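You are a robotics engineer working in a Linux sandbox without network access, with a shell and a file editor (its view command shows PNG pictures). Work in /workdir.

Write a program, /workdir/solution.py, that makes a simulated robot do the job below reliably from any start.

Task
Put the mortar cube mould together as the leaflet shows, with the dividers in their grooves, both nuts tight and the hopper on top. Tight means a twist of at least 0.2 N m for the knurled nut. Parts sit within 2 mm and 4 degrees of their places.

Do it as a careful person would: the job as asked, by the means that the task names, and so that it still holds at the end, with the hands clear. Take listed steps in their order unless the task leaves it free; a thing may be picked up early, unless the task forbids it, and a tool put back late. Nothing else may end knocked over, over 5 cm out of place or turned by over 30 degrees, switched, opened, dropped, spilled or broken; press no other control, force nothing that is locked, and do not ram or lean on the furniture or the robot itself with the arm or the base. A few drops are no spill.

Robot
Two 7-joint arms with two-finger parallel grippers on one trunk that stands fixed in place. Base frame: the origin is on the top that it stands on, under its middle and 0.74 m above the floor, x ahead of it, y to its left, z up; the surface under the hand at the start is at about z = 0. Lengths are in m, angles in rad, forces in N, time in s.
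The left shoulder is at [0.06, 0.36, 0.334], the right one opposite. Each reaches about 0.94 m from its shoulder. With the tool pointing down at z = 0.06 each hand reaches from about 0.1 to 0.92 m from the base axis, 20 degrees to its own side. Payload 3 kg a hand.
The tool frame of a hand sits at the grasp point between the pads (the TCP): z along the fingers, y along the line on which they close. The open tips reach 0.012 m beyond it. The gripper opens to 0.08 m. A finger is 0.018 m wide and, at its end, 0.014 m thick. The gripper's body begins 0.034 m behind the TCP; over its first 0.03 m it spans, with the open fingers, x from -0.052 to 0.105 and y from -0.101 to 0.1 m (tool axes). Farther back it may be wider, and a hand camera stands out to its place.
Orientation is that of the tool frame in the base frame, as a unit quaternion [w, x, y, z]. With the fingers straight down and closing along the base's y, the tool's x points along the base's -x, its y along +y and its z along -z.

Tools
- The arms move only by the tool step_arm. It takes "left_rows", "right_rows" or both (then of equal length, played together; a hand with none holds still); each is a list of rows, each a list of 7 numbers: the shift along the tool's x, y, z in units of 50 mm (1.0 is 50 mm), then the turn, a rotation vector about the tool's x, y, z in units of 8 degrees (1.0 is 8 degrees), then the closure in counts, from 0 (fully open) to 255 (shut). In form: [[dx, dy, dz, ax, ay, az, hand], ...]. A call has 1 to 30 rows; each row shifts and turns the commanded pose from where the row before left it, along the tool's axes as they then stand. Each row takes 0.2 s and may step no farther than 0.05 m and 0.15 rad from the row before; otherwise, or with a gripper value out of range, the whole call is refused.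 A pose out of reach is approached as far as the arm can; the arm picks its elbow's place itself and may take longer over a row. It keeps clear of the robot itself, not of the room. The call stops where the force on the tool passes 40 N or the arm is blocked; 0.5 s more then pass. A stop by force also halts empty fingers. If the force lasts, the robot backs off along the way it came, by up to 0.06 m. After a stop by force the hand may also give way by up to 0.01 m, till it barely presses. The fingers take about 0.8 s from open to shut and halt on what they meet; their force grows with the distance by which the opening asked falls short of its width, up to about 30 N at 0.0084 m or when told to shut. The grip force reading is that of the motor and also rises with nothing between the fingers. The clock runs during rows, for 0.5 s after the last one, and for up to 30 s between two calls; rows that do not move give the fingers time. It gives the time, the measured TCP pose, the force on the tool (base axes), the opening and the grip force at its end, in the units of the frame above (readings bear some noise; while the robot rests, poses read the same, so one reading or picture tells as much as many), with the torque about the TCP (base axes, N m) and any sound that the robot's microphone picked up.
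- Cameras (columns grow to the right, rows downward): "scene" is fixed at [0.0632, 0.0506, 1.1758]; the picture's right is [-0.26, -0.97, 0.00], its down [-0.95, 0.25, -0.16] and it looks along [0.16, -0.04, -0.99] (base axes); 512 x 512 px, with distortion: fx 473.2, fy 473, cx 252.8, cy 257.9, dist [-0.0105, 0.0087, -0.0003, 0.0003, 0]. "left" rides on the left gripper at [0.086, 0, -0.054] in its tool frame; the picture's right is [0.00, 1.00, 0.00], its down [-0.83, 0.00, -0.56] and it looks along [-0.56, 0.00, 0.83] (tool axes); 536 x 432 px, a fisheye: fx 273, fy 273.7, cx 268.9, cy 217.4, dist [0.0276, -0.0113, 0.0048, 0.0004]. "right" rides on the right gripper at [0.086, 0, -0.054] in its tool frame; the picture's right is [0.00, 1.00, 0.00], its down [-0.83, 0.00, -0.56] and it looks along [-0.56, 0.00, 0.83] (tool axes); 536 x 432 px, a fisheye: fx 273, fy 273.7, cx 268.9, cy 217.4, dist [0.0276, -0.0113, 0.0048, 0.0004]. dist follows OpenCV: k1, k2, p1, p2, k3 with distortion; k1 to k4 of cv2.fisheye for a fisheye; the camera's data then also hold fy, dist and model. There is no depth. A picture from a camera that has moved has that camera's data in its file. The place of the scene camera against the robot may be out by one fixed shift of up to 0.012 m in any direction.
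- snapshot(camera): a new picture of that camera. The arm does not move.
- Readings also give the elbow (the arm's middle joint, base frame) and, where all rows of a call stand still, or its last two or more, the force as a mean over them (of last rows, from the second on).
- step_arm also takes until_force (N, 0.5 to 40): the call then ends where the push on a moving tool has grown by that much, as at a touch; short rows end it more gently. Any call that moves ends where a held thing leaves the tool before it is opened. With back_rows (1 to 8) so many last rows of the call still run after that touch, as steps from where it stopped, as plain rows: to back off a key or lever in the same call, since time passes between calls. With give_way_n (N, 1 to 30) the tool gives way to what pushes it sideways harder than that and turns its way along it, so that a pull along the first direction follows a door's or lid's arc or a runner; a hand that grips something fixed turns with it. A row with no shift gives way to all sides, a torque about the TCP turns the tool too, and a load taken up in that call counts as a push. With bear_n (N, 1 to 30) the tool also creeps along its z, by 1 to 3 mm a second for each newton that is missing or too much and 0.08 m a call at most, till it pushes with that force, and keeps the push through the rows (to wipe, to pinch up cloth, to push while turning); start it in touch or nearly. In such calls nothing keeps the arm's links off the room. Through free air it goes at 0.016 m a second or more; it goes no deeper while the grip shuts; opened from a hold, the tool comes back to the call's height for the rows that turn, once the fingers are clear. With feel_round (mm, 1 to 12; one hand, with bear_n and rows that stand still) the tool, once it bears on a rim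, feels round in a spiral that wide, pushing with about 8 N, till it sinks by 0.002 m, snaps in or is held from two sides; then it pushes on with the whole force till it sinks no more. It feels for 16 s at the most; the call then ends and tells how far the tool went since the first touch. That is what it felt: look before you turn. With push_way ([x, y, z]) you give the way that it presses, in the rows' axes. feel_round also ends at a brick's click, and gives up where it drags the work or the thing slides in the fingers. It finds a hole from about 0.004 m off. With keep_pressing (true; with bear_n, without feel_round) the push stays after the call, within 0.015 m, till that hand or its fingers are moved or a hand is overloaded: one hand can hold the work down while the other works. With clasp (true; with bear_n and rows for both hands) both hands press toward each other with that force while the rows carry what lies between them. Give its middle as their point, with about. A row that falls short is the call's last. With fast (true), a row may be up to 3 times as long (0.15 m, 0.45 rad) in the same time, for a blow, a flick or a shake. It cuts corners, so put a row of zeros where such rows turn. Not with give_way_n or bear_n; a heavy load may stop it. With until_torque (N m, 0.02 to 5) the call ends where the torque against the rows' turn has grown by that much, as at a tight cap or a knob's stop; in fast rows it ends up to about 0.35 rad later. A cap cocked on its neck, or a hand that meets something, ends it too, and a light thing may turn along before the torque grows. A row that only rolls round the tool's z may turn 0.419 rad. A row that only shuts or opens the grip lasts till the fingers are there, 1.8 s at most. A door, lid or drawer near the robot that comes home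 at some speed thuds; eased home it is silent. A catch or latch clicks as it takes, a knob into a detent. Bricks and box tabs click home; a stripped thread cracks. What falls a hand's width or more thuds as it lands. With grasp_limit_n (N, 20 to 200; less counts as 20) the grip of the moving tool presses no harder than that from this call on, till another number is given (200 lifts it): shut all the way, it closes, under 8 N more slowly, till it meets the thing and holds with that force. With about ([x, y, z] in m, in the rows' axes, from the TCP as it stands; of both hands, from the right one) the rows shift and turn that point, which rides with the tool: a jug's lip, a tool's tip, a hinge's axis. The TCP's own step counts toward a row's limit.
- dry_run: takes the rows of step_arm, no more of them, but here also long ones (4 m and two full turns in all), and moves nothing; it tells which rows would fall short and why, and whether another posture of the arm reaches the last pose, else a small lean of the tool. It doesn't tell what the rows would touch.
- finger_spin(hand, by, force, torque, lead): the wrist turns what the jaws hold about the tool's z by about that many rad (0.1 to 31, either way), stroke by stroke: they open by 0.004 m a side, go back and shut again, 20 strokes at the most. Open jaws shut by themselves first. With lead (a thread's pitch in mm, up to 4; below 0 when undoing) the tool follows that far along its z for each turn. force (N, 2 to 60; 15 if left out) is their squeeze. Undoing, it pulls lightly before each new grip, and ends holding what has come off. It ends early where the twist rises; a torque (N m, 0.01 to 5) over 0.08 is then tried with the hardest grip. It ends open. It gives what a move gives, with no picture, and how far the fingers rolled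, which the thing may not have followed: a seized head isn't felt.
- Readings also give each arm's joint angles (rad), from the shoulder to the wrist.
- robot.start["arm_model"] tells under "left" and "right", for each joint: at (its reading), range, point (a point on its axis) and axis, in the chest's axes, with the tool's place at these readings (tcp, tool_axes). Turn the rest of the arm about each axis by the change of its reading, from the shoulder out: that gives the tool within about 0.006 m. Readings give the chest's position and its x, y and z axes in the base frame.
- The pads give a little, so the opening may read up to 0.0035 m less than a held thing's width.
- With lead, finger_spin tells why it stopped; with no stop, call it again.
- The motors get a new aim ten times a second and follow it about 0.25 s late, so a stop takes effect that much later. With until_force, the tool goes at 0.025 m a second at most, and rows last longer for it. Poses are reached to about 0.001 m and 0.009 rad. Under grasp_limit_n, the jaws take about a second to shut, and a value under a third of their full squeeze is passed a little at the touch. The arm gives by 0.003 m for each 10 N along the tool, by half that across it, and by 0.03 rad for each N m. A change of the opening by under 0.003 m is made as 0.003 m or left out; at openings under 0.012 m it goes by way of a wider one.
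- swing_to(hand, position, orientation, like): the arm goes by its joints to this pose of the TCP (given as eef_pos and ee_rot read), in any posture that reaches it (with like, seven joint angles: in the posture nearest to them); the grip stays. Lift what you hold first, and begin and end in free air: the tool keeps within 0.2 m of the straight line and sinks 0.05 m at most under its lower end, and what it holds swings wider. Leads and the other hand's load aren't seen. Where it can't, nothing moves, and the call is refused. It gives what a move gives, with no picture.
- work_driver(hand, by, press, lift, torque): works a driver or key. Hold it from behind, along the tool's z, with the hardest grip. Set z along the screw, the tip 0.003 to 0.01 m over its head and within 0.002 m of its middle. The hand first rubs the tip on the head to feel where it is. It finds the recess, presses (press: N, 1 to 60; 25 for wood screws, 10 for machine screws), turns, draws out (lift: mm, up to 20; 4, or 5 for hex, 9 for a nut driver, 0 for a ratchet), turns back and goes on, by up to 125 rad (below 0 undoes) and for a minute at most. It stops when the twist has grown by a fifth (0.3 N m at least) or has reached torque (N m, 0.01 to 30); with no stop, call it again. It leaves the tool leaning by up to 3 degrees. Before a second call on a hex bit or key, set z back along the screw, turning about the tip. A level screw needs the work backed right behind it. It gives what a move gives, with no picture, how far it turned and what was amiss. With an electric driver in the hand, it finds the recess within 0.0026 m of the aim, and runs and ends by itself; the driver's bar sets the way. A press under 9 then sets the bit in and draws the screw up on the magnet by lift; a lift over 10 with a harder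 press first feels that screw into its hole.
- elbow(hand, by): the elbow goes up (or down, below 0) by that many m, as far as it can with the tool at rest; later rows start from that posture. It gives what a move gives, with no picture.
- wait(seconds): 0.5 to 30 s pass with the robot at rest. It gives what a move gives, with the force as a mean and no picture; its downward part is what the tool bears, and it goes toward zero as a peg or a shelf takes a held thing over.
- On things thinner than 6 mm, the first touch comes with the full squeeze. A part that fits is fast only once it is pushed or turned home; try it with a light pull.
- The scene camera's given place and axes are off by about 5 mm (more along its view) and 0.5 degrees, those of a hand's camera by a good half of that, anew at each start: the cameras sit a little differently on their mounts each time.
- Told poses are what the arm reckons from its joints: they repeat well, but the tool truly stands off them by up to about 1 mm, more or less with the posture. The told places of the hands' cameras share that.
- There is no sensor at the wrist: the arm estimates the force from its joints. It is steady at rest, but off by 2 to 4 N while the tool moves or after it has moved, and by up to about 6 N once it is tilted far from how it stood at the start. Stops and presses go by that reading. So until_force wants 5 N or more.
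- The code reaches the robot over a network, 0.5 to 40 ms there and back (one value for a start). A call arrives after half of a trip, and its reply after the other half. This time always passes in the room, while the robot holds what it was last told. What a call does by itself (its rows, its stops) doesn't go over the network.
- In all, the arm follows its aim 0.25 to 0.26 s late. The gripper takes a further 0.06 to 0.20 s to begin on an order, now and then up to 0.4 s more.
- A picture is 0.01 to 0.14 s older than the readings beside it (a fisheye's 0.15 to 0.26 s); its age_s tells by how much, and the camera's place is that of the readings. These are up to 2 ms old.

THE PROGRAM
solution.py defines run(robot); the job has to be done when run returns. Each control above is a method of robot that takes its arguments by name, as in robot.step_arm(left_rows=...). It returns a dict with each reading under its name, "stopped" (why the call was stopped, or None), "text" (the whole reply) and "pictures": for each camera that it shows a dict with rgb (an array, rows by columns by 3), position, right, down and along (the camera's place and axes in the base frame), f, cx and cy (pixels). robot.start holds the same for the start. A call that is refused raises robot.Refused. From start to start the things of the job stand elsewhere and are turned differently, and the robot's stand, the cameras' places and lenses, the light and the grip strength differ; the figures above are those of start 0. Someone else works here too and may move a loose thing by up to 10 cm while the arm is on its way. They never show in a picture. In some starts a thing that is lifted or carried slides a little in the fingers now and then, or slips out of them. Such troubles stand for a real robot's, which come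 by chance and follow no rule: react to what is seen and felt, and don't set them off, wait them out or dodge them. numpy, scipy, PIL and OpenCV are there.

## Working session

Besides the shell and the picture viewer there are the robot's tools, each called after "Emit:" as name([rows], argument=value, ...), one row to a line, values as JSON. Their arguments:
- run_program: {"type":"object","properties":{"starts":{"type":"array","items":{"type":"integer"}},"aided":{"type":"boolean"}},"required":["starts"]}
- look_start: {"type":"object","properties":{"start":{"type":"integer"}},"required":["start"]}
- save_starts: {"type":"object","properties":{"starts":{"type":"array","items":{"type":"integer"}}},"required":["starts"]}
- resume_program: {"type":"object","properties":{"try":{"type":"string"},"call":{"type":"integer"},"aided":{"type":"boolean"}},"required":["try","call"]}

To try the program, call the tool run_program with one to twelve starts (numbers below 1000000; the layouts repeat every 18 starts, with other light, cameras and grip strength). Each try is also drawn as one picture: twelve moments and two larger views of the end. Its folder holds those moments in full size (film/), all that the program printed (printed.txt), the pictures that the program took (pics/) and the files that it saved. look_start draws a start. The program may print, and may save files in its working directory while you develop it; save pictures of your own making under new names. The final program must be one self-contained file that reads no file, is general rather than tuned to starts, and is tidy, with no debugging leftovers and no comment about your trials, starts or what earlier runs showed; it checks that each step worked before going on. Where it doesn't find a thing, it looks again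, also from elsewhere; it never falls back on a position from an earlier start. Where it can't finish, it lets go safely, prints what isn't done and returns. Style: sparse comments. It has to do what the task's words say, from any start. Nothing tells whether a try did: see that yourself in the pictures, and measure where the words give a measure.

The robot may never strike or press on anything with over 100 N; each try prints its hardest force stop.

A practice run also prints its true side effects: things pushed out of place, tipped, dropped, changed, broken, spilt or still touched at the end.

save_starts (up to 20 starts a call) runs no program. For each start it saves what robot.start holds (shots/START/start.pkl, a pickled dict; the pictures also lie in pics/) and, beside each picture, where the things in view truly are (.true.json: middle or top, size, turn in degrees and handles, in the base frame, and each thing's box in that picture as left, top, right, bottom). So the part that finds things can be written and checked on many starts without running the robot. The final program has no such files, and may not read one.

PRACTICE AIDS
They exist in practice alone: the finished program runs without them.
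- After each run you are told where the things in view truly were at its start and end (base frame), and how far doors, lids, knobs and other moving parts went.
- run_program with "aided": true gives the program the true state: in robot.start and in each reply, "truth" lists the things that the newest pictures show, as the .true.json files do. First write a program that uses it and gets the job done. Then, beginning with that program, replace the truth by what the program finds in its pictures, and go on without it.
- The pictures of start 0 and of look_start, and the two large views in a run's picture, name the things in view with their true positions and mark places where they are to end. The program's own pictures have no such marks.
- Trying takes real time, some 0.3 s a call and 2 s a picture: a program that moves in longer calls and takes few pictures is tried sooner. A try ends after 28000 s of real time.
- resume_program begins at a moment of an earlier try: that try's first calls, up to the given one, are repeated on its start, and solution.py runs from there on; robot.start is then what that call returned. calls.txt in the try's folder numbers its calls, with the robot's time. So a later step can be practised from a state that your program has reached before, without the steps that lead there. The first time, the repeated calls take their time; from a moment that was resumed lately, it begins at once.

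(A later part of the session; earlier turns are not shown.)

```bash
cd /workdir && cat src/g_job.py
```

```text
# ---------------------------------------------------------------- the job

STATIONS = [[(0.28, 0.60, 34), (0.42, 0.42, 10), (0.45, 0.10, 10), (0.26, 0.12, 34)],
            [(0.22, 0.64, 20), (0.40, 0.58, 20), (0.38, 0.27, 25), (0.36, 0.02, 25), (0.22, 0.10, 20)]]
IN_VIEW = np.array([2 * MM, 2 * MM, 1 * MM, 0.25 * DEG, 0.25 * DEG, 0.7 * DEG])
IN_SEAT = np.array([2 * MM, 2 * MM, 1 * MM, 1 * DEG, 1 * DEG, 1 * DEG])
CAMERA_PLACE, CAMERA_WAY = np.array([0.086, 0, -0.054]), np.array([-0.56, 0, 0.83])
PROBES = ((0, 0), (0, 0), (1.2, 0), (-1.2, 0), (0, 0.8), (0, -0.8), (2.4, 0), (-2.4, 0))
IN_PLAY = np.array([0.3 * MM, 0.3 * MM, 0, 0, 0, 0.15 * DEG])


class Job:
    def __init__(self, robot):
        readings = dict(robot.start)
        self.arms = [Arm(robot, readings, hand) for hand in HANDS]
        self.arms[0].other, self.arms[1].other = self.arms[::-1]
        self.things = []
        self.floor = 0.27
        self.busy, self.goal = self.arms[0], np.eye(4)

    def all(self, kind):
        return [t for t in self.things if t.kind == kind]

    @property
    def base(self):
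        return self.all("base")[0]

    def room(self, arm, without=None, parked=True):
        return Room(arm, [t for t in self.things if t is not without], self.floor, PARK if parked else None)

    def park(self, arm):
        if np.abs(arm.q - PARK).max() > 0.12:
            arm.travel(PARK, self.room(arm, parked=False))

    def go(self, arm, q):
        self.park(arm.other)
        arm.travel(q, self.room(arm, parked=False))

    def bring(self, arm, tool):
        """Takes the hand to a pose in free air, if it can get there."""
        room = self.room(arm)
        q = room.posture([tool], arm.load, arm.q)[1]
        if q is None or room.hand_gap(tool[None], arm.opening)[0] < 0.01:
            return False
        try:
            self.go(arm, q)
        except Blocked:
            return False
        return True

    # ------------------------------------------------------------ looking round

    def survey(self):
        for arm in self.arms:
            arm.move(raised(arm.aim, max(0.0, 0.36 - arm.aim[2, 3])))
        self.things, views = [], {arm: [] for arm in self.arms}
        for stations in STATIONS:
            if not (self.all("base") and self.all("leaflet")) or len(self.wanting()) > 2:
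                self.count(self.overview(stations, views))
        if not (self.all("base") and self.all("leaflet")):
            raise Trouble("the base and the leaflet were not both found")
        self.floor = 0.0
        for arm in self.arms[::-1]:
            views[arm] += self.spin_views(arm)
        for trim in (rough_trim, fine_trim):
            for arm in self.arms:
                trim(views[arm], self.things)
            self.things = []
            self.count(sum(views.values(), []))
        for stations in STATIONS[::-1]:
            if self.wanting():
                self.count(self.overview(stations, views))
        if self.wanting():
            raise Trouble("not found: " + ", ".join(self.wanting()))
        self.sort_walls(sum(views.values(), []))

    def overview(self, stations, views):
        """Adds pictures from high over the bench to each arm's views, and returns the new ones."""
        fresh = []
        for arm in self.arms:
            side = np.sign(arm.chain.shoulder[1])
            for x, y, pitch in stations:
                if self.bring(arm, flat(x, side * y, 0.34) @ DOWN @ pitched(pitch * DEG)):
                    fresh.append(arm.look())
                    views[arm].append(fresh[-1])
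            if not views[arm]:
                raise Trouble(f"the {arm.hand} arm cannot look over the bench")
            arm.bench[:] = bench_colour(views[arm][:len(stations)])
        return fresh

    def wanting(self):
        return [kind for kind, number in KIT.items() if len(self.all(kind)) < number]

    def count(self, views):
        for kind in self.wanting():
            self.things += spot(kind, views, BENCH, self.things, KIT[kind] - len(self.all(kind)))

    def spin_views(self, arm):
        """Pictures from beside the base with only the last joint turned, which show how the camera is mounted."""
        base, room = self.base.pose, self.room(arm)
        out = base[:3, 1] * np.sign(base[:2, 1] @ (arm.chain.shoulder[:2] / 3 - base[:2, 3]))
        for centre in (base[:3, 3] + 0.13 * out, base[:3, 3] + 0.08 * out, base[:3, 3], (0.3, 0, 0)):
            q = room.posture([flat(*centre[:2], 0.19) @ DOWN], near=arm.q)[1]
            if q is None:
                continue
            postures = np.c_[np.tile(q[:6], (13, 1)), np.linspace(-3.1, 1.55, 13)]
            if min(room.arm_gap(postures).min(), room.hand_gap(arm.chain.tools(postures), OPEN).min()) > 0.01:
                views = []
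                for q in postures[::4] if arm.q[6] < -0.8 else postures[::-4]:
                    self.go(arm, q)
                    views.append(arm.look())
                return views
        return []

    def sort_walls(self, views):
        walls = self.all("wall")
        grooves = [tell_wall(steepest(views, wall, 3), wall) for wall in walls]
        middle = np.argmax([g.min() / max(g.max(), 1) for g in grooves])
        for k, wall in enumerate(walls):
            wall.kind = "middle wall" if k == middle else "side wall"
            wall.shape = SHAPES[wall.kind]
            wall.pose = wall.pose if grooves[k][0] > grooves[k][1] else wall.pose @ HALF_TURN
            lay_on(steepest(views, wall, 3), wall, self.things, 10 * MM, 1 * DEG)

    def make_room(self, origin):
        """Slides the base a little if it stands so near the robot that the hands could not work on it."""
        for _ in range(4):
            plan = None if workable(self) else shove_plan(self, self.base, origin)
            if plan is None:
                return
            self.shove(plan)

    def find_label(self):
        """Turns the base's frame so that the label is on its -y face."""
        faces = sorted((self.base.pose, self.base.pose @ HALF_TURN), key=lambda T: -T[:2, 1] @ T[:2, 3])
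        arms = sorted(self.arms, key=lambda arm: np.linalg.norm(arm.chain.shoulder[:2] - self.base.xy))
        for face, (pitch, y), turn, arm in itertools.product(faces, ((-20, -0.09), (0, -0.07)), (90, 120, 60), arms):
            if self.bring(arm, face @ flat(0, y, 0.12, turn * DEG) @ DOWN @ pitched(pitch * DEG)):
                view = arm.look()
                self.confirm(view, self.base)
                face = self.base.pose if face[:2, 0] @ self.base.pose[:2, 0] > 0 else self.base.pose @ HALF_TURN
                contrast = label_contrast(view, face, [t for t in self.things if t is not self.base])
                if contrast is not None:
                    self.base.pose = face if contrast > 1.45 else face @ HALF_TURN
                    return

    # ------------------------------------------------------------ finding again

    def glances(self, point, distance=0.27):
        """Pictures of a point, first from above and then from all round, by whichever hand gets there."""
        eyes = []
        while True:
            options = []
            for arm, yaw, pitch in itertools.product(self.arms, ROUND, (34, 10, -8)):
                tool = flat(0, 0, 0, yaw * DEG) @ DOWN @ pitched(pitch * DEG)
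                eye = point - distance * tool[:3, :3] @ CAMERA_WAY
                tool[:3, 3] = eye - tool[:3, :3] @ CAMERA_PLACE
                stale = sum(np.exp(-np.linalg.norm(eye - old) / 0.1) for old in eyes)
                options.append((8 * stale + (34 - pitch) / 40 + 3 * bool(arm.held) + (arm is not self.busy)
                                + abs(wrap(yaw_of(tool) - yaw_of(arm.pose))) / 3
                                + 8 * max(0, np.linalg.norm(tool[:2, 3] - arm.chain.shoulder[:2]) - 0.65), arm, tool))
            arm = next((arm for cost, arm, tool in sorted(options, key=lambda o: o[0]) if cost < 12 and self.bring(arm, tool)), None)
            if arm is None:
                return
            view = arm.look()
            eyes.append(view.eye)
            yield view

    def hunt(self, thing):
        """Finds a thing that was moved or has fallen: round its last place, then ever farther off."""
        spots = [np.array((x, y)) for x in (0.16, 0.44) for y in np.arange(-0.56, 0.6, 0.28)]
        for centre in [thing.xy.copy()] + sorted(spots, key=lambda xy: np.linalg.norm(xy - thing.xy)):
            views = list(itertools.islice(self.glances(np.r_[centre, 0.02]), 5))
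            if len(views) < 2:
                continue
            for other in self.things:
                if other.kind != "leaflet" and not other.hand and other.seat is None:
                    share, length = support(views, other, self.things)
                    other.lost |= share < 0.3 and length > 300 and np.linalg.norm(other.xy - centre) < 0.15
            for other in self.things:
                if other.lost:
                    self.find_again(views, other, centre)
            if not thing.lost:
                return
        raise Lost(f"the {thing.kind} was not found again")

    def find_again(self, views, thing, centre):
        riders = [t for t in self.things if t.seat is not None and thing is self.base]
        known = [t for t in self.things if not t.lost and t not in riders]
        pose, share = Hunt(views, self.mould() if riders else thing, known, centre).best()
        if share < 0.5:
            return
        if thing.kind in FLAT_KINDS:
            pose = levelled(min((pose, pose @ HALF_TURN), key=lambda T: apart(T, thing.pose)[1]), 0)
        if apart(pose, thing.pose)[0] < 2.5 * MM:
            thing.need *= 0.7
        thing.pose, thing.lost = pose, False
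        if thing is self.base:
            self.move_mould(pose)
        elif thing.kind in PARTS:
            thing.seat = self.seat_of(thing)
            thing.astray = thing.seat is None

    def seat_of(self, thing):
        """The seat in which a part is found to sit, if any; a nut may stand proud of it."""
        there = inv(self.base.pose) @ thing.pose
        for place, twin in itertools.product([s for kind, seats in STEPS for s in seats if kind == thing.kind],
                                             PARTS[thing.kind].twins):
            distance, angle = apart(there, place @ twin)
            proud = there[2, 3] - place[2, 3]
            if thing.kind != "nut" and distance < 2.2 * MM and angle < 7 * DEG:
                return place @ twin
            if thing.kind == "nut" and apart(there, raised(place, proud))[0] < 2.5 * MM and abs(proud) < 0.008:
                return raised(place, max(proud, 0))
        return None

    def recover(self, trouble):
        for arm in self.arms:
            arm.back_out()
        if not isinstance(trouble, (Slid, Missing)):
            self.busy.mishaps.append(self.goal)
        for thing in self.things:
            if thing.lost:
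                self.hunt(thing)

    # ------------------------------------------------------------ taking

    def confirm(self, view, thing):
        """Makes sure that a thing still lies where it did, as far as the view shows it, and refines its place."""
        trials = [Thing(thing.kind, thing.pose) for _ in range(2)]
        others = [t for t in self.things if t is not thing]
        if support([view], thing, others)[1] < 60:
            return
        fit([view], [(trials[0], ON_BENCH * (1, 1, 1, 1, 1, thing.kind != "nut"))], others)
        lay_on([view], trials[1], others, 4 * MM, 3 * DEG)
        poses = [trial.pose for trial in trials]
        for trial in trials:
            fit([view], [(trial, IN_VIEW / 2)], others, widths=(1.5,))
        shares = [support([view], trial, others)[0] for trial in trials]
        if max(shares) < thing.need:
            raise Missing(thing)
        thing.pose = poses[np.argmax(shares)]

    def feel(self, view, plan):
        thing = plan.thing
        if feel(view, thing, self.things) < 0.3:
            thing.astray = True
            raise Slid(f"the {thing.kind} has shifted in the fingers")
        change = six(thing.pose @ plan.grasp.held)
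        if np.linalg.norm(change[:3]) > 4 * MM or abs(change[4]) > 3 * DEG:
            raise Slid(f"the {thing.kind} has slid in the fingers")

    def start(self, arm, reach):
        self.busy, self.goal = arm, reach.tool
        self.go(arm, reach.q)
        arm.way_out = [shifted(reach.tool, step) for step in reach.way]

    def take(self, plan):
        arm, thing, grasp, pick = plan.arm, plan.thing, plan.grasp, plan.pick
        self.busy, self.goal = arm, max(pick, plan.put, key=lambda reach: reach.cost).tool
        if not Route(self.room(arm, thing), (pick.q, plan.put.q), grasp.width, (thing.kind, inv(grasp.held))).find():
            raise Trouble(f"no free way for the {thing.kind}")
        self.start(arm, pick)
        arm.grip(pick.opening)
        for steps in (pick.way[-2::-1], [(0, 0, 0)]):
            self.confirm(arm.look(), thing)
            arm.approach(*[shifted(thing.pose @ grasp.pose, step) for step in steps])
        self.confirm(arm.look(), thing)
        miss = six(inv(arm.pose) @ thing.pose @ grasp.pose)
        arm.grip(0)
        if not max(grasp.width - 3.5 * MM, 1.5 * MM) < arm.opening < grasp.width + 3 * MM:
            arm.grip(pick.opening)
            arm.mishaps.append(pick.tool)
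            raise Missing(thing, "was missed by the fingers")
        arm.hold(thing, nudge(miss * (1, 0, 1, 0, 1, 0)) @ inv(grasp.held))
        thing.astray = False
        feel(arm.look(), thing, self.things)
        arm.move(*[shifted(arm.aim, step) for step in pick.way])
        arm.way_out = []

    def set_down(self, plan):
        arm, thing = plan.arm, plan.thing
        self.start(arm, plan.put)
        for height in (0.02, -0.004):
            feel(arm.look(), thing, self.things)
            touched = arm.move(raised(plan.place @ inv(thing.pose), height), step=0.01, until_force=9)
            if touched:
                break
        place = shifted(plan.place, (arm.pose @ thing.pose - plan.place)[:3, 3])
        self.let_go(plan, landed(thing.kind, place))
        thing.astray = True
        self.confirm(arm.look(), thing)

    def shove(self, plan):
        arm, thing, reach = plan.arm, plan.thing, plan.pick
        tool = inv(thing.pose) @ reach.tool
        self.start(arm, reach)
        self.confirm(arm.look(), thing)
        before = thing.pose
        arm.grip(reach.opening)
        arm.approach(*arm.way_out[-2::-1], before @ tool)
        end = shifted(arm.aim, reach.shift)
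        arm.move(end, step=0.004)
        arm.move(shifted(arm.aim, -min(0.004 + apart(end, arm.pose)[0], 0.015) * unit(reach.shift)), step=0.004)
        arm.aim = arm.pose
        arm.back_out()
        arm.grip(OPEN / 2)
        thing.pose, thing.lost = plan.place, True
        self.hunt(thing)
        if apart(before, thing.pose)[0] < 0.004:
            raise Trouble(f"the {thing.kind} does not slide")

    def let_go(self, plan, pose):
        plan.arm.release(pose)
        plan.arm.grip(plan.put.opening)
        plan.arm.back_out()

    # ------------------------------------------------------------ putting in

    def mould(self):
        shape = Shape()
        for thing in self.things:
            if thing is self.base or thing.seat is not None:
                shape.join(thing.shape, inv(self.base.pose) @ thing.pose)
        return Thing("base", self.base.pose, shape)

    def move_mould(self, pose):
        self.base.pose = pose
        for thing in self.things:
            if thing.seat is not None:
                thing.pose = pose @ thing.seat

    def sight(self, view, kind, place):
        """Where a view shows a seat to be."""
        mould = self.mould()
        loose = [t for t in self.things if t is not self.base and t.seat is None]
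        fit([view], [(mould, IN_VIEW)], loose, widths=(4, 2.5, 1.5, 1))
        if support([view], mould, loose)[0] < 0.8 * self.base.need:
            raise Missing(self.base)
        self.move_mould(levelled(mould.pose, 0))
        if kind != "divider":
            return mould.pose @ place
        shift = mould.pose @ inv(self.base.pose)
        copies = {t: Thing(t.kind, shift @ t.pose) for t in self.things if t is self.base or t.seat is not None}
        ends = []
        for wall, copy in copies.items():
            if "wall" in wall.kind and wall.seat[1, 3] * place[1, 3] >= 0:
                copy.pose = mould.pose @ wall.seat
                fit([view], [(copy, IN_PLAY)], loose + list(copies.values()), widths=(1.5, 1))
                end = (place[0, 3], place[1, 3] + np.sign(wall.seat[1, 3] - place[1, 3]) * 23 * MM, place[2, 3])
                ends.append(apply(inv(place) @ inv(mould.pose) @ copy.pose @ inv(wall.seat), end))
        (x0, y0, _), (x1, y1, _) = ends
        return mould.pose @ place @ flat((x0 + x1) / 2, (y0 + y1) / 2, 0, np.arctan((y1 - y0) / (x1 - x0)))

    def line_up(self, plan):
        """The tool pose that would seat the held thing."""
        view = plan.arm.look()
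        self.feel(view, plan)
        return self.sight(view, plan.thing.kind, plan.seat) @ inv(plan.thing.pose)

    def put_in(self, plan):
        arm, thing, mouth = plan.arm, plan.thing, PARTS[plan.thing.kind].mouth
        proud = NUT_PROUD * (thing.kind == "nut")
        self.start(arm, plan.put)
        for height in (0.01, 0.003):
            arm.approach(raised(self.line_up(plan), mouth + height))
        for x, y in PROBES:
            home = self.line_up(plan)
            home = shifted(home, levelled(home, 0)[:3, :2] @ (x * MM, y * MM))
            arm.move(raised(home, mouth - 0.004), step=0.002, until_force=7)
            if arm.pose[2, 3] - home[2, 3] < mouth - 0.002:
                arm.move(*[raised(home, proud + z * MM) for z in (3, 1.7, 0.4, -0.9, -2.2)], step=0.005, until_force=12)
            elif thing.kind == "nut":
                arm.feel_round()
            if arm.pose[2, 3] - home[2, 3] < min(proud + 3.5 * MM, (proud + mouth) / 2):
                break
            arm.move(raised(home, mouth + 0.003))
        else:
            thing.astray = True
            raise Trouble(f"the {thing.kind} does not go in")
        thing.seat = raised(plan.seat, proud)
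        self.let_go(plan, self.base.pose @ thing.seat)
        self.check_seat(arm.look(), thing)

    def check_seat(self, view, thing):
        self.sight(view, None, thing.seat)
        seen = Thing(thing.kind, thing.pose)
        others = [t for t in self.things if t is not thing]
        fit([view], [(seen, IN_SEAT)], others, widths=(4, 2.5, 1.5, 1))
        distance, angle = apart(thing.pose, seen.pose)
        if distance > 2 * MM or angle > 3 * DEG or support([view], seen, others)[0] < thing.need:
            raise Missing(thing, "does not seem to sit right")

    # ------------------------------------------------------------ tightening

    def level(self, view, nut):
        """Finds how high a nut stands on its stud."""
        self.sight(view, None, nut.seat)
        search([view], nut, self.things, grid(None, None, (4 * MM, 0.2 * MM), None, None, None), 16)
        fit([view], [(nut, np.array([0, 0, MM, 0, 0, 0]))], self.things, widths=(1.5, 1))
        nut.seat = inv(self.base.pose) @ nut.pose
        return nut.seat[2, 3]

    def tighten(self, nut):
        options = []
        for arm, grasp in itertools.product(self.arms, PARTS["nut"].grasps):
            if grasp.cost < min([o[0] for o in options], default=np.inf):
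                room = self.room(arm, nut)
                reach = Reach(room, "nut", raised(nut.pose, 0.001)).put(grasp, 0.045)
                if np.isfinite(reach.cost):
                    sweep = Sweep(room, reach.tool, arm.chain.follow(reach.q, reach.tool)[0][0])
                    far = np.abs(reach.q - arm.q).max()
                    options.append((grasp.cost + reach.cost + 8 / (sweep.stroke + 0.01) - 2 + far / 4, arm, grasp, reach))
        cost, arm, grasp, reach = min(options, key=lambda o: o[0], default=(np.inf,) * 4)
        if cost > 40:
            raise Trouble("no way to turn the nut")
        self.start(arm, reach)
        arm.grip(ROUND_NUT)
        self.level(arm.look(), nut)
        arm.approach(self.round_nut(nut, grasp))
        twists = []
        for _ in range(12):
            left = self.level(arm.look(), nut) - NUT_SEAT
            sweep = Sweep(self.room(arm, nut), frame(self.round_nut(nut, grasp)[:3, 3], arm.aim[:3, :3]), arm.q)
            if sweep.stroke < 0.6:
                raise Trouble("no room to turn the nut")
            twists.append(self.stroke(arm, nut, sweep.middle, 0.6, 4) if left < 1.5 * MM else 0)
            if twists[-1] > TIGHT + TWIST_DOUBT or sum(twist > TIGHT for twist in twists) >= 4:
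                self.stroke(arm, nut, sweep.middle, min(sweep.stroke, 1.2))
                nut.tight = True
                return arm.back_out()
            by = np.clip(left / PITCH + 0.2, 0.3, 2.4) * 2 * np.pi
            strokes = int(np.ceil(by / sweep.stroke))
            for _ in range(strokes):
                self.stroke(arm, nut, sweep.middle, by / strokes)
        raise Trouble("the nut does not get tight")

    @staticmethod
    def round_nut(nut, grasp):
        """The tool pose for turning a nut, with the fingertips well above the clamp bar."""
        return raised(nut.pose, max(MM, 3.5 * MM + NUT_SEAT - nut.seat[2, 3])) @ grasp.pose

    def stroke(self, arm, nut, middle, by, steps=1):
        """Grips the nut, turns it on and lets go; returns the most twist that it bore after one of the steps."""
        tool, now = spun(middle, by / 2), wrap(yaw_of(arm.aim) - yaw_of(middle))
        arm.way_out = [raised(tool, 0.045)]
        arm.approach(*[spun(middle, angle) for angle in np.linspace(now, by / 2, 3)], tool)
        arm.grip(0)
        if abs(arm.opening - PARTS["nut"].grasps[0].width) > 3 * MM:
            arm.grip(ROUND_NUT)
            raise Missing(nut, "is not on its stud")
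        tool, twists = frame((*arm.pose[:2, 3], tool[2, 3]), tool[:3, :3]), []
        for angles in np.linspace(0, by, 2 * steps + 1)[1:].reshape(-1, 2):
            stopped = arm.move(*[spun(raised(tool, -a * PITCH / 5), -a) for a in angles], until_torque=0.9)
            twists.append(arm.torque[2])
            if stopped:
                break
        arm.grip(ROUND_NUT)
        return max(twists) - arm.torque[2]

    # ------------------------------------------------------------ the leaflet's steps

    def vacant(self, seats):
        taken = [t.seat[:3, 3] for t in self.things if t.seat is not None]
        return [s for s in seats if all(np.linalg.norm(s[:3, 3] - p) > 0.009 for p in taken)]

    def advance(self):
        """Does the next piece of work, if there is any left, and returns its plan."""
        for nut in self.all("nut"):
            if nut.seat is not None and not nut.tight:
                self.tighten(nut)
        for kind, seats in STEPS:
            if self.vacant(seats):
                planner = Planner(self, kind, self.vacant(seats))
                plan = planner.best()
                if plan is None:
                    planner.loose[0].lost = not planner.loose[0].hand
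                    raise Trouble(f"no way to move the {kind}")
                if plan.pick and plan.put:
                    self.take(plan)
                (self.shove if plan.put is None else self.set_down if plan.seat is None else self.put_in)(plan)
                return plan
        return None

    def assemble(self):
        detours = 0
        for plan in iter(self.advance, None):
            detours = detours + 1 if plan.seat is None else 0
            if detours > 6:
                raise Trouble(f"the {plan.thing.kind} cannot be brought to its place")

    def persist(self, work, tries=12):
        """Takes up the work again after each setback, as long as that gets the mould any farther."""
        trouble, setbacks = None, []
        while True:
            try:
                if trouble:
                    self.recover(trouble)
                return work()
            except Trouble as error:
                trouble = error
                setbacks.append(sum(t.seat is not None for t in self.things))
                if isinstance(trouble, Lost) or setbacks.count(setbacks[-1]) >= tries:
                    raise

    def withdraw(self):
        """Puts down what is held and takes both hands clear."""
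        for arm in self.arms:
            arm.back_out()
            if arm.held:
                plan = Planner(self, arm.held.kind, []).onward(arm.held, False)
                if plan:
                    self.set_down(plan)
                else:
                    arm.way_out = [arm.aim]
                    arm.move(raised(arm.aim, -arm.aim[2, 3]), until_force=8)
                    arm.release(arm.pose @ arm.held.pose)
                    arm.grip(arm.opening + 0.012)
                    arm.back_out()
        for arm in self.arms:
            self.park(arm)

    def undone(self):
        left = [f"{kind} to fit" for kind, seats in STEPS for _ in self.vacant(seats)]
        left += ["nut to tighten"] * (2 - sum(nut.tight for nut in self.all("nut")))
        return ", ".join(f"{left.count(item)} x {item}" for item in dict.fromkeys(left))


def run(robot):
    job = Job(robot)
    try:
        job.persist(job.survey, 2)
        for work in (functools.partial(job.make_room, job.base.pose), job.find_label, job.assemble):
            job.persist(work)
        print("The mould is put together.")
    except Trouble as trouble:
        print(f"Stopped: {trouble}. Not done: {job.undone()}.")
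    finally:
        job.things = [t for t in job.things if not t.lost or t.kind in FLAT_KINDS]
        try:
            job.persist(job.withdraw, 3)
        except Trouble as trouble:
            print(f"The hands could not be taken all the way back: {trouble}.")
```

```bash
cd /workdir && sed -n 195,300p runs/036_start55/log.txt | cut -c1-260
```

```text
c154 918s swing_to r n=0  p=[326.5 223.7 335.0] F=[-0.3 1.3 -1.0] Tz=0.05 w=0.0479 J=[1.12 0.47 0.12 1.38 -0.26 1.57 -0.87] dq=0.02
c155 921s swing_to r n=0  p=[548.7 -226.2 520.5] F=[-0.4 -0.7 -0.8] Tz=0.11 w=0.0479 J=[0.37 -0.06 -0.04 1.64 -0.13 1.70 -0.73] dq=0.11
c156 923s swing_to r n=0  p=[329.1 -543.4 616.3] F=[-1.8 0.6 -1.3] Tz=0.1 w=0.0479 J=[-0.56 -0.60 -0.02 1.90 -0.01 1.84 -0.59] dq=0.04
c157 928s swing_to l n=0  p=[437.9 240.7 102.8] F=[-1.1 -1.6 1.8] Tz=0.2 w=0.0477 J=[0.25 0.21 0.12 2.44 -0.27 0.93 -3.37] dq=0.07
c158 929s wait l n=0 seconds=0.5 p=[437.8 240.7 102.0] F=[-1.3 -1.4 1.4] Tz=0.23 w=0.0477
snap s040 left
# confirm nut  [430.8 252.3 13.5][101.3 -41.2 101.3] [0.95 230.29]
c160 932s step_arm l n=2 until_force=10 p=[439.2 243.8 47.8] F=[-0.3 -4.2 2.0] Tz=0.06 w=0.0477
c161 932s wait l n=0 seconds=0.5 p=[439.2 243.9 47.9] F=[-0.5 -4.0 1.9] Tz=0.06 w=0.0477
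snap s041 left
# confirm nut  [429.9 252.6 13.5][101.3 -41.2 101.3] [0.80 301.09]
c163 934s step_arm l n=2 until_force=10 p=[438.6 244.4 15.9] F=[-1.9 -2.5 -0.3] Tz=0.01 w=0.0477
c164 936s wait l n=0 seconds=0.5 p=[438.5 244.2 15.9] F=[-2.2 -2.6 -0.2] Tz=0.01 w=0.0477
snap s042 left
# confirm nut  [430.8 252.6 13.5][100.3 -42.4 100.3] [0.76 243.07]
c166 937s step_arm l n=1  p=[438.5 244.2 15.9] F=[-2.3 -2.9 0.1] Tz=0.01 w=0.0258
c167 938s wait l n=0 seconds=0.5 p=[438.5 244.2 15.9] F=[-2.2 -2.8 0.1] Tz=0.02 w=0.0258
snap s043 left
# feel nut [0.4 0.1 -0.5][0.0 0.1 0.0] 0.81
c169 939s step_arm l n=4  p=[438.7 244.8 102.4] F=[0.4 -3.8 -1.8] Tz=0.09 w=0.0258
c170 942s swing_to l n=0  p=[408.8 187.4 91.6] F=[-2.1 -3.8 1.0] Tz=0.1 w=0.0258 J=[0.22 0.20 0.10 2.54 0.62 0.81 -2.15] dq=0.06
c171 944s swing_to l n=0  p=[432.9 184.1 90.5] F=[-0.7 -4.8 2.6] Tz=0.12 w=0.0258 J=[0.26 0.18 0.01 2.63 1.51 0.71 -0.95] dq=0.04
c172 947s swing_to l n=0  p=[439.0 241.3 76.3] F=[-1.2 -2.6 1.4] Tz=0.46 w=0.0258 J=[0.29 0.16 -0.06 2.73 2.39 0.61 0.25] dq=0.04
c173 948s wait l n=0 seconds=0.5 p=[439.0 241.2 76.0] F=[-0.8 -1.8 0.7] Tz=0.35 w=0.0258
snap s044 left
# feel nut [0.4 0.2 -0.7][0.0 0.2 0.0] 0.88
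c175 950s step_arm l n=5 until_force=9 p=[439.6 241.7 34.9] F=[-2.1 -2.5 1.7] Tz=0.36 w=0.0258
c176 951s wait l n=0 seconds=0.5 p=[439.4 241.5 35.1] F=[-2.0 -2.6 1.9] Tz=0.35 w=0.0258
snap s045 left
# feel nut [0.3 0.2 -1.0][0.0 0.2 0.0] 0.83
c178 953s step_arm l n=3 until_force=9 p=[439.9 241.0 15.0] F=[0.9 -0.7 1.6] Tz=0.26 w=0.0258 | stopped in row 3 (left hand): the force on the tool passed its limit at 40 N (the readings are from after the stop); the commanded pose is now the measured one
c179 954s step_arm l n=1  p=[439.8 241.0 15.0] F=[0.5 -1.1 1.2] Tz=0.26 w=0.0479
c180 955s step_arm l n=3  p=[439.1 241.3 75.7] F=[-1.7 -2.2 -0.7] Tz=0.28 w=0.0479
c181 956s wait l n=0 seconds=0.5 p=[440.1 241.3 76.3] F=[-1.3 -2.2 -0.8] Tz=0.26 w=0.0479
snap s046 left
# confirm nut  [438.7 242.8 0.0][0.0 0.0 0.0] [0.93 127.68]
## c182 plan nut left 0.0 from [439 243] grasp [0 0] pitch 0 skew 0 seat [-98 0] cpu 1
c183 959s swing_to l n=0  p=[427.0 225.0 102.4] F=[-0.5 -2.8 1.4] Tz=0.16 w=0.0479 J=[0.29 0.07 -0.04 2.72 1.60 0.58 0.27] dq=0.01
c184 960s swing_to l n=0  p=[421.5 249.2 94.4] F=[0.1 -3.5 0.9] Tz=0.06 w=0.0479 J=[0.33 0.07 -0.05 2.73 0.80 0.46 0.28] dq=0.04
c185 962s swing_to l n=0  p=[438.7 242.4 100.2] F=[-0.5 -2.7 -1.2] Tz=0.05 w=0.0479 J=[0.39 0.07 -0.09 2.74 0.03 0.33 0.27] dq=0.11
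c186 963s step_arm l n=1  p=[438.7 242.7 100.5] F=[-0.6 -3.1 -1.4] Tz=0.07 w=0.0479
c187 964s wait l n=0 seconds=0.5 p=[438.7 242.7 100.5] F=[-0.6 -3.2 -1.3] Tz=0.07 w=0.0479
snap s047 left
# confirm nut  [439.8 242.9 0.0][0.0 0.0 0.0] [0.93 200.84]
c189 967s step_arm l n=3 until_force=10 p=[439.5 243.1 36.6] F=[0.5 -4.5 -0.5] Tz=0.12 w=0.0479
c190 968s wait l n=0 seconds=0.5 p=[439.4 243.0 36.7] F=[0.6 -4.3 -0.6] Tz=0.11 w=0.0479
snap s048 left
# confirm nut  [440.0 242.9 0.0][0.0 0.0 0.0] [1.00 292.74]
c192 970s step_arm l n=1 until_force=10 p=[440.1 243.1 14.6] F=[-0.5 -3.4 1.6] Tz=0.05 w=0.0479
c193 971s wait l n=0 seconds=0.5 p=[440.0 243.2 14.8] F=[-0.5 -3.5 1.4] Tz=0.03 w=0.0479
snap s049 left
# confirm nut  [440.2 243.1 0.0][0.0 0.0 0.0] [1.00 303.73]
c195 972s step_arm l n=1  p=[439.8 243.3 14.6] F=[-0.3 -2.0 1.5] Tz=-0.01 w=0.0258
c196 974s wait l n=0 seconds=0.5 p=[439.9 243.3 14.6] F=[-0.3 -2.2 1.7] Tz=-0.01 w=0.0258
snap s050 left
# feel nut [-0.2 0.3 0.1][0.0 -0.1 0.0] 0.99
c198 975s step_arm l n=4  p=[439.3 243.0 100.3] F=[-1.1 -0.7 -0.5] Tz=0.21 w=0.0258
c199 979s swing_to l n=0  p=[357.9 -94.0 125.4] F=[0.3 -1.3 0.0] Tz=0.04 w=0.0258 J=[0.96 0.31 0.03 2.25 -0.02 0.58 -2.05] dq=0.02
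c200 980s wait l n=0 seconds=0.5 p=[358.0 -94.0 125.6] F=[0.4 -1.0 -0.2] Tz=0.03 w=0.0258
snap s051 left
# feel nut [-0.6 0.2 0.3][0.0 -0.0 0.0] 0.99
# sight [0.78 4519.90] [348.3 2.4 0.7][0.1 0.2 95.2] seat off [0.0 0.0 0.0][0.0 0.0 0.0]
# part in seat frame [-0.1 -0.8 45.0][-0.2 0.2 0.1]
c202 982s step_arm l n=1 until_force=10 p=[358.4 -95.1 101.7] F=[0.9 -1.1 -1.1] Tz=-0.01 w=0.0258
c203 982s wait l n=0 seconds=0.5 p=[358.3 -95.0 101.8] F=[0.9 -0.9 -1.2] Tz=-0.01 w=0.0258
snap s052 left
# feel nut [-0.6 0.4 0.3][0.0 -0.0 0.0] 0.97
# sight [0.83 4524.10] [348.3 2.2 0.6][0.0 0.2 95.1] seat off [0.0 0.0 0.0][0.0 0.0 0.0]
# part in seat frame [-0.4 0.2 21.2][-0.2 0.2 0.1]
c205 984s step_arm l n=1 until_force=10 p=[358.0 -94.9 94.4] F=[-0.9 -2.2 -0.3] Tz=0.0 w=0.0258
c206 984s wait l n=0 seconds=0.5 p=[358.0 -95.0 94.6] F=[-0.7 -2.4 -0.2] Tz=-0.01 w=0.0258
snap s053 left
# feel nut [-0.6 -0.1 0.3][-0.0 -0.1 0.0] 1.00
# sight [0.84 4357.18] [348.3 2.6 0.7][0.1 0.2 95.2] seat off [0.0 0.0 0.0][0.0 0.0 0.0]
# part in seat frame [0.0 0.0 13.9][-0.2 0.3 0.0]
c208 986s step_arm l n=4 until_force=7 p=[358.4 -95.6 90.7] F=[-0.5 -2.1 0.9] Tz=-0.01 w=0.0258 | stopped in row 4 (left hand): touch
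c209 990s step_arm l n=2 bear_n=9 feel_round=5 push_way=[-0.002089751319592969, 0.001905773212987655, 0.9999960004759435] p=[356.5 -94.2 85.7] F=[0.4 -2.8 -0.2] Tz=0.08 w=0.0256 | the left tool went since the first touch: [-0.002, 0.0012, -0.005] / stopped in 
c210 991s step_arm l n=1  p=[356.4 -94.2 85.6] F=[-0.1 -2.2 -0.9] Tz=0.08 w=0.0477
c211 992s step_arm l n=2  p=[356.3 -93.8 125.5] F=[0.4 -3.2 -0.1] Tz=0.01 w=0.0477
c212 993s wait l n=0 seconds=0.5 p=[356.4 -94.1 125.3] F=[0.3 -3.0 0.1] Tz=0.01 w=0.0477
snap s054 left
# sight [0.78 4689.18] [348.6 2.6 0.7][-0.0 0.1 95.2] seat off [0.0 0.0 0.0][0.0 0.0 0.0]
## seated nut  [0.7 -0.7 0.0][-0.1 -0.2 0.0] [0.93 257.37]
c214 995s step_arm l n=1  p=[356.4 -94.0 125.3] F=[0.4 -3.2 -0.1] Tz=0.01 w=0.0416
c215 996s wait l n=0 seconds=0.5 p=[356.4 -94.0 125.3] F=[0.2 -3.1 -0.1] Tz=0.01 w=0.0416
snap s055 left
# sight [0.78 4688.26] [348.6 2.6 0.7][-0.0 0.1 95.2] seat off [0.0 0.0 0.0][0.0 0.0 0.0]
# level 71.8 [0.59 257.21]
c217 999s step_arm l n=2 until_force=10 p=[357.6 -95.3 87.5] F=[-0.2 -2.2 0.9] Tz=0.22 w=0.0416
c218 1000s wait l n=0 seconds=0.5 p=[357.6 -95.2 87.7] F=[-0.4 -2.1 1.0] Tz=0.22 w=0.0416
snap s056 left
# sight [0.80 4674.70] [348.2 2.4 0.5][0.1 0.1 95.3] seat off [0.0 0.0 0.0][0.0 0.0 0.0]
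# level 71.4 [0.54 302.71]
c220 1003s step_arm l n=12 until_force=10 p=[357.1 -95.0 87.1] F=[-1.0 -3.3 0.6] Tz=0.03 w=0.0416
c221 1004s step_arm l n=1  p=[357.0 -94.4 87.0] F=[-1.4 -0.6 0.9] Tz=0.04 w=0.0256
c222 1008s step_arm l n=19 until_torque=0.9 p=[357.3 -94.4 86.5] F=[4.0 -7.3 2.1] Tz=-0.04 w=0.0256
c223 1010s step_arm l n=1  p=[357.3 -94.5 86.4] F=[-0.4 -4.0 0.9] Tz=-0.06 w=0.0416
# stroke 3.8 twist 0.02
c224 1013s step_arm l n=12 until_force=10 p=[357.3 -94.3 86.6] F=[1.0 -3.7 -0.5] Tz=0.05 w=0.0416
c225 1014s step_arm l n=1  p=[357.4 -94.3 86.7] F=[0.6 -3.7 -0.4] Tz=0.06 w=0.026
c226 1019s step_arm l n=19 until_torque=0.9 p=[356.9 -94.2 86.1] F=[1.2 -5.9 2.3] Tz=0.18 w=0.026
c227 1020s step_arm l n=1  p=[357.7 -93.3 85.1] F=[1.1 -2.5 -0.2] Tz=0.2 w=0.0422
# stroke 3.8 twist -0.02
c228 1022s step_arm l n=12 until_force=10 p=[357.0 -93.3 86.1] F=[0.2 -5.8 1.0] Tz=0.24 w=0.0422
c229 1023s step_arm l n=1 until_force=10 p=[357.7 -95.5 87.2] F=[-0.2 -4.8 0.7] Tz=0.14 w=0.0422
c230 1024s step_arm l n=1  p=[357.3 -94.2 86.6] F=[-0.4 -0.8 1.7] Tz=0.15 w=0.0262
```

```bash
cd /workdir && cat src/e_robot.py
```

```text
# ---------------------------------------------------------------- moving an arm

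PARK = np.array([-0.6, -0.6, 0, 1.9, 0, 1.84, -0.6])
READY = np.array([0.4, -0.3, 0, 2.3, 0, 1.15, -0.8])
JOINT_WEIGHTS = np.array([1, 1.5, 1, 1.2, 0.6, 0.6, 0.3])
SELF_MARGIN, SWING_MARGIN = 0.023, 0.018
OPEN = 0.08
ROW_UNITS = np.array([0.05] * 3 + [8 * DEG] * 3)


class Trouble(Exception):
    """A step did not work out."""


class Blocked(Trouble):
    """An arm cannot go where it was to go."""


class Lost(Trouble):
    """A thing was looked for everywhere in vain."""


class Slid(Trouble):
    """A held thing no longer lies in the fingers as it was planned."""


class Missing(Trouble):
    """A thing is not where it was."""

    def __init__(self, thing, why="is not where it was"):
        super().__init__(f"the {thing.kind} {why}")
        thing.lost = True


class Room:
    """What one arm has to keep clear of."""

    def __init__(self, arm, things, floor=0.0, other_q=None):
        self.arm, self.floor = arm, floor
        other = arm.other
        self.other = other.chain.balls(other.q if other_q is None else other_q)
        self.tall, self.all = Obstacles(), Obstacles()
        leaflet = next((t for t in things if t.kind == "leaflet"), None)
        used = np.array([t.xy for t in things if not t.hand] + [arm.pose[:2, 3]])
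        borders = [(side * np.pi / 2, max(0.76, (side * used[:, 1]).max() + 0.2)) for side in (1, -1)]
        if leaflet:
            borders.append((yaw_of(leaflet.pose), leaflet.xy @ leaflet.pose[:2, 0] + 0.2))
        else:
            borders += [(a, max(0.68, (used @ (np.cos(a), np.sin(a))).max() + 0.15)) for a in (0.27, -0.27)]
        for group in (self.tall, self.all):
            group.add(MAST, np.eye(4), 0.004)
            for yaw, distance in borders:
                group.add(ROOM_WALL, flat(0, 0, 0, yaw) @ frame((distance, 0, 0)), 0.0)
            if leaflet:
                group.add(LEAFLET_SHEET, leaflet.pose @ pitched(-SHEET_LEAN), 0.007)
                group.add(LEAFLET_STAND, leaflet.pose, 0.007)
        for one in (arm, other):
            self.all.add(PEDESTAL, flat(*one.chain.shoulder[:2]), 0.003)
        for thing in things:
            if thing.kind != "leaflet" and not thing.hand:
                self.all.add(thing.shape.bounds(), thing.pose, 0.0015)
                if apply(thing.pose, thing.shape.points)[:, 2].max() > 0.1:
                    self.tall.add(thing.shape.extent(), thing.pose, 0.01)

    def hand_gap(self, tools, opening):
        boxes = hand_boxes(opening)
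        low = lowest(boxes, tools) - self.floor
        return np.minimum(self.all.to_boxes(boxes, tools), low + 0.03 * (low > 0))

    def load_gap(self, tools, load):
        kind, grip = load
        return self.all.to_boxes(SHAPES[kind].bounds(), tools @ grip)

    def arm_gap(self, q, load=None):
        chain = self.arm.chain
        balls, tools = chain.balls(q), chain.tools(q)
        trunk = np.concatenate([balls[:, LINK <= 3], np.repeat(self.other, len(balls), 0)], 1)
        links = balls[:, (LINK >= 3) & (LINK <= 6)]
        height = (links[..., 2] - links[..., 3]).min(1) - self.floor
        gaps = [self.tall.to_balls(links), height - 0.02,
                ball_gaps(balls[:, (LINK >= 2) & (LINK <= 6)], self.other) - SELF_MARGIN,
                ball_gaps(links[:, -6:], balls[:, LINK <= 2]) - SELF_MARGIN,
                boxes_to_balls(HAND, tools, trunk) - SELF_MARGIN]
        if height.min() < 0.11:
            gaps[0][height < 0.11] = self.all.to_balls(links[height < 0.11]) - 0.004
        if load:
            gaps.append(boxes_to_balls(SHAPES[load[0]].bounds(), tools @ load[1], trunk))
        return np.min(gaps, 0)

    def swing_gap(self, q, opening, load):
        """The least gap of postures on the way: the hand points downward and stays over all that could be moved."""
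        tools = self.arm.chain.tools(q)
        gaps = [self.arm_gap(q, load), self.hand_gap(tools, opening), 0.1 * (-0.2 - tools[:, 2, 2]),
                tools[:, 2, 3] - 0.08, 0.5 * self.arm.chain.slack(q).min(1)]
        if load:
            gaps += [self.load_gap(tools, load), lowest(SHAPES[load[0]].bounds(), tools @ load[1]) - 0.05]
        return np.min(gaps, 0)

    def strain(self, q, load=None):
        """How awkward postures are; infinite where they are not allowed."""
        slack, gap = self.arm.chain.slack(q), self.arm_gap(q, load)
        cost = (8 * (np.maximum(0.3 - slack, 0) ** 2).sum(1) + 0.12 * q[:, 2] ** 2 + 0.25 * q[:, 4] ** 2
                + 3 * np.maximum(1.0 - q[:, 3], 0) ** 2 + 60 * np.maximum(0.018 - gap, 0))
        return np.where((slack.min(1) > 0.03) & (gap > 0), cost, np.inf)

    def posture(self, path, load=None, near=None):
        """The best posture at the last of the tool poses from which straight moves pass all: (cost, posture)."""
        chain = self.arm.chain
        q = chain.postures(path[0])
        if not len(q):
            return np.inf, None
        cost = self.strain(q, load)
        order = np.argsort(cost)[:np.isfinite(cost).sum()]
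        order = np.r_[order[:12:2], order[12::max(1, len(order) // 14)]]
        q, cost = q[order], cost[order]
        for A, B in zip(path, path[1:]):
            d, a = apart(A, B)
            n = int(max(d / 0.035, a / 0.15)) + 1
            for k in range(n):
                if len(q):
                    q, ok = chain.follow(q, between(A, B, (k + 1) / n))
                    cost = np.where(ok, np.maximum(cost, self.strain(q, load)), np.inf)
                    q, cost = q[np.isfinite(cost)], cost[np.isfinite(cost)]
        if not len(q):
            return np.inf, None
        total = cost + (0 if near is None else 0.1 * np.abs(q - near).max(1))
        return cost[np.argmin(total)], q[np.argmin(total)]


class Route:
    """A way by the joints between two postures, grown as two trees; the room left tapers off toward the ends."""

    def __init__(self, room, ends, opening, load):
        self.room, self.chain, self.opening, self.load = room, room.arm.chain, opening, load
        self.ends = np.array(ends)
        self.spots = self.chain.tools(self.ends)[:, :3, 3]
        self.leeway = np.minimum(room.swing_gap(self.ends, opening, load), 0.004) - 0.003

    def farthest(self, a, b):
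        q = np.linspace(a, b, int(np.abs(b - a).max() / 0.04) + 2)
        away = (np.linalg.norm(self.chain.tools(q)[:, None, :3, 3] - self.spots, axis=2)
                + 0.03 * np.abs(q[:, None] - self.ends).max(2))
        need = np.minimum(SWING_MARGIN, (self.leeway + 0.1 * away).min(1))
        for k in range(0, len(q), 20):
            tight = np.flatnonzero(self.room.swing_gap(q[k:k + 20], self.opening, self.load) < need[k:k + 20])
            if len(tight):
                return q[max(k + tight[0] - 2, 0)]
        return b

    def joins(self, a, b):
        return self.farthest(a, b) is b

    def climb(self, q):
        way, T = [q], self.chain.tools(q)[0]
        for z in np.arange(T[2, 3] + 0.06, 0.33, 0.06):
            higher, ok = self.chain.follow(way[-1], frame((*T[:2, 3], z), T[:3, :3]))
            if not (ok[0] and self.joins(way[-1], higher[0])):
                break
            way.append(higher[0])
        return way

    def grow(self, tree, target):
        """A tree is a list of ways from its root; returns the way that now leads nearest to the target."""
        way = tree[np.argmin(np.linalg.norm((np.array([w[-1] for w in tree]) - target) * JOINT_WEIGHTS, axis=1))]
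        end = self.farthest(way[-1], target)
        if end is not target and np.abs(end - way[-1]).max() < 0.05:
            return way
        tree += [way + [(way[-1] + end) / 2], way + [end]]
        return tree[-1]

    def shortened(self, way):
        short, i = [way[0]], 0
        while i < len(way) - 1:
            i = next(j for j in range(len(way) - 1, i, -1) if j == i + 1 or self.joins(way[i], way[j]))
            short.append(way[i])
        return short

    def find(self, seed=0):
        a, b = self.ends
        if self.joins(a, b):
            return [b]
        climbs = self.climb(a), self.climb(b)
        trees = [[way[:k + 1] for k in range(len(way))] for way in climbs]
        random = np.random.default_rng(seed)
        for k in range(900):
            ends = climbs[0][-1], climbs[1][-1]
            centre = (ends[k % 2], a + random.random() * (b - a), (*READY[:6], (a[6] + b[6]) / 2))[k % 3]
            target = np.clip(centre + random.normal(size=7) * random.random() * 0.8, self.chain.low, self.chain.high)
            first = self.grow(trees[k % 2], target if k else ends[1])
            second = self.grow(trees[1 - k % 2], first[-1])
            if second[-1] is first[-1]:
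                way = self.shortened((first + second[-2::-1])[::-1 if k % 2 else 1])
                halves = [q for u, v in zip(way, way[1:]) for q in np.linspace(u, v, 4)[:-1]] + [b]
                better = self.shortened(halves[::-1])[::-1]
                return (better if len(better) <= len(way) else way)[1:]
        return None


class Arm:
    """One arm with its gripper and camera."""

    def __init__(self, robot, readings, hand):
        self.robot, self.readings, self.hand = robot, readings, hand
        self.chain = Chain(robot.start["arm_model"][hand], np.array(robot.start["chest position"]))
        self.other = None
        self.trim, self.bench = np.eye(4), np.full(3, 110.0)
        self.aim = self.pose
        self.closure = self.counts(self.opening)
        self.held = None
        self.way_out, self.mishaps = [], []

    @property
    def pose(self):
        w, x, y, z = self.readings[self.hand + "_ee_rot"]
        return frame(self.readings[self.hand + "_eef_pos"], Rotation.from_quat([x, y, z, w]).as_matrix())

    @property
    def q(self):
        return np.array(self.readings[self.hand + "_joint angles"])

    @property
    def opening(self):
        return self.readings[self.hand + "_gripper_width"]

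    @property
    def torque(self):
        return np.array(self.readings[self.hand + "_torque"])

    @property
    def load(self):
        return self.held and (self.held.kind, self.held.pose)

    def misgiving(self, tool):
        """A cost for tool poses like those at which something went wrong."""
        return 4.0 * sum(d < 0.012 and a < 0.12 for d, a in (apart(tool, T) for T in self.mishaps))

    @staticmethod
    def counts(opening):
        return int(np.clip(round(255 * (1 - opening / OPEN)), 0, 255))

    def call(self, name, **arguments):
        try:
            reply = getattr(self.robot, name)(**arguments)
        except self.robot.Refused as refusal:
            raise Blocked(f"the {self.hand} arm refused: {refusal}") from None
        if "t" in reply:
            self.readings.update(reply)
            for arm in (self, self.other):
                if arm.held and (arm.opening < 1.2 * MM or arm is self and "left the tool" in str(reply["stopped"])):
                    arm.aim = arm.pose
                    raise Missing(arm.release(arm.pose @ arm.held.pose, astray=True), "slipped out of the fingers")
        return reply

    def hold(self, thing, grip):
        thing.pose, thing.hand, self.held = grip, self, thing

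    def release(self, pose, astray=False):
        thing, self.held = self.held, None
        thing.pose, thing.hand, thing.astray = pose, None, astray
        return thing

    def rows(self, targets, step):
        """Rows of three decimals, each of which makes up for the rounding of those before it."""
        rows, now = [], self.aim
        for start, target in zip((self.aim, *targets), targets):
            d, a = apart(start, target)
            only_roll = np.abs(six(inv(start) @ target)[:5] * (1, 1, 0.1, 1, 1)).max() < 1e-4
            n = int(max(d / step, a / (0.39 if only_roll else 0.14))) + 1
            for k in range(n):
                row = np.round(six(inv(now) @ between(start, target, (k + 1) / n)) / ROW_UNITS, 3)
                rows.append([*row.tolist(), self.closure])
                now = now @ nudge(row * ROW_UNITS)
        return rows

    def move(self, *targets, step=0.03, **options):
        """Goes straight through the tool poses; returns why it did not arrive, or None."""
        rows = self.rows(targets, step)
        for k in range(0, len(rows), 30):
            stopped = self.call("step_arm", **{self.hand + "_rows": rows[k:k + 30]}, **options)["stopped"]
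            if stopped:
                self.aim = self.pose
                return stopped
        d, a = apart(self.pose, targets[-1])
        arrived = d < 0.005 and a < 0.04
        self.aim = targets[-1] if arrived else self.pose
        return None if arrived else "it fell short"

    def approach(self, *targets):
        """Goes gently through poses at which nothing should be touched."""
        stopped = self.move(*targets, until_force=10)
        if not stopped and apart(self.pose, self.aim)[0] > 1.5 * MM:
            self.aim = frame(self.pose[:3, 3], self.aim[:3, :3])
            stopped = self.move(targets[-1], until_force=10)
        if stopped:
            raise Trouble(f"the {self.hand} hand did not get through: {stopped}")

    def feel_round(self):
        """Bears down on a rim and circles till what is held sinks in."""
        rows = {self.hand + "_rows": [[0, 0, 0, 0, 0, 0, self.closure]] * 2}
        self.call("step_arm", **rows, bear_n=9, feel_round=5, push_way=(-self.pose[2, :3]).tolist())
        self.aim = self.pose

    def back_out(self):
        way = [T for T in self.way_out if T[2, 3] > self.pose[2, 3] - 0.003]
        self.way_out = []
        if way:
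            way[0] = frame((*self.aim[:2, 3], way[0][2, 3]), self.aim[:3, :3])
        if way and self.move(*way) and self.pose[2, 3] < way[0][2, 3] - 0.005:
            self.call("elbow", hand=self.hand, by=0.1)
            self.aim = self.pose
            self.move(*way)

    def grip(self, opening):
        if self.counts(opening) != self.closure:
            self.closure = self.counts(opening)
            self.call("step_arm", **{self.hand + "_rows": [[0, 0, 0, 0, 0, 0, self.closure]]})

    def swing(self, q, piece=1.3):
        """Goes by the joints, in pieces that keep the tool close to the path that was checked.

        A piece that is refused is cut up, and a short one is felt along in rows."""
        start = self.q
        n = int(np.abs((q - start) * (1, 1, 1, 1, 1, 1, 0.2)).max() / piece) + 1
        for like in np.linspace(start, q, n + 1)[1:]:
            T = self.chain.tools(like)[0]
            x, y, z, w = Rotation.from_matrix(T[:3, :3]).as_quat().tolist()
            try:
                stopped = self.call("swing_to", hand=self.hand, position=T[:3, 3].tolist(), orientation=[w, x, y, z],
                                    like=like.tolist())["stopped"]
                self.aim = self.pose if stopped else T
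            except Blocked:
                if piece > 0.3:
                    stopped = self.swing(like, 0.3)
                elif np.abs(self.q - like)[:4].max() < 0.6:
                    stopped = self.move(T, until_force=12)
                else:
                    raise
            if stopped:
                raise Trouble(f"the {self.hand} arm was stopped: {stopped}")

    def travel(self, q, room):
        if np.abs(q - self.q).max() < 0.02:
            return
        way = Route(room, (self.q, q), self.opening, self.load).find(len(self.mishaps))
        if way is None:
            raise Blocked(f"no free way for the {self.hand} arm")
        for posture in way:
            self.swing(posture)

    def look(self):
        self.call("wait", seconds=0.5)
        picture = self.call("snapshot", camera=self.hand)["pictures"][self.hand]
        balls = np.r_[self.chain.balls(self.q)[0, LINK <= 4], self.other.chain.balls(self.other.q)[0]]
        balls[:, 3] += 0.006
        return View(picture, self, balls)
```

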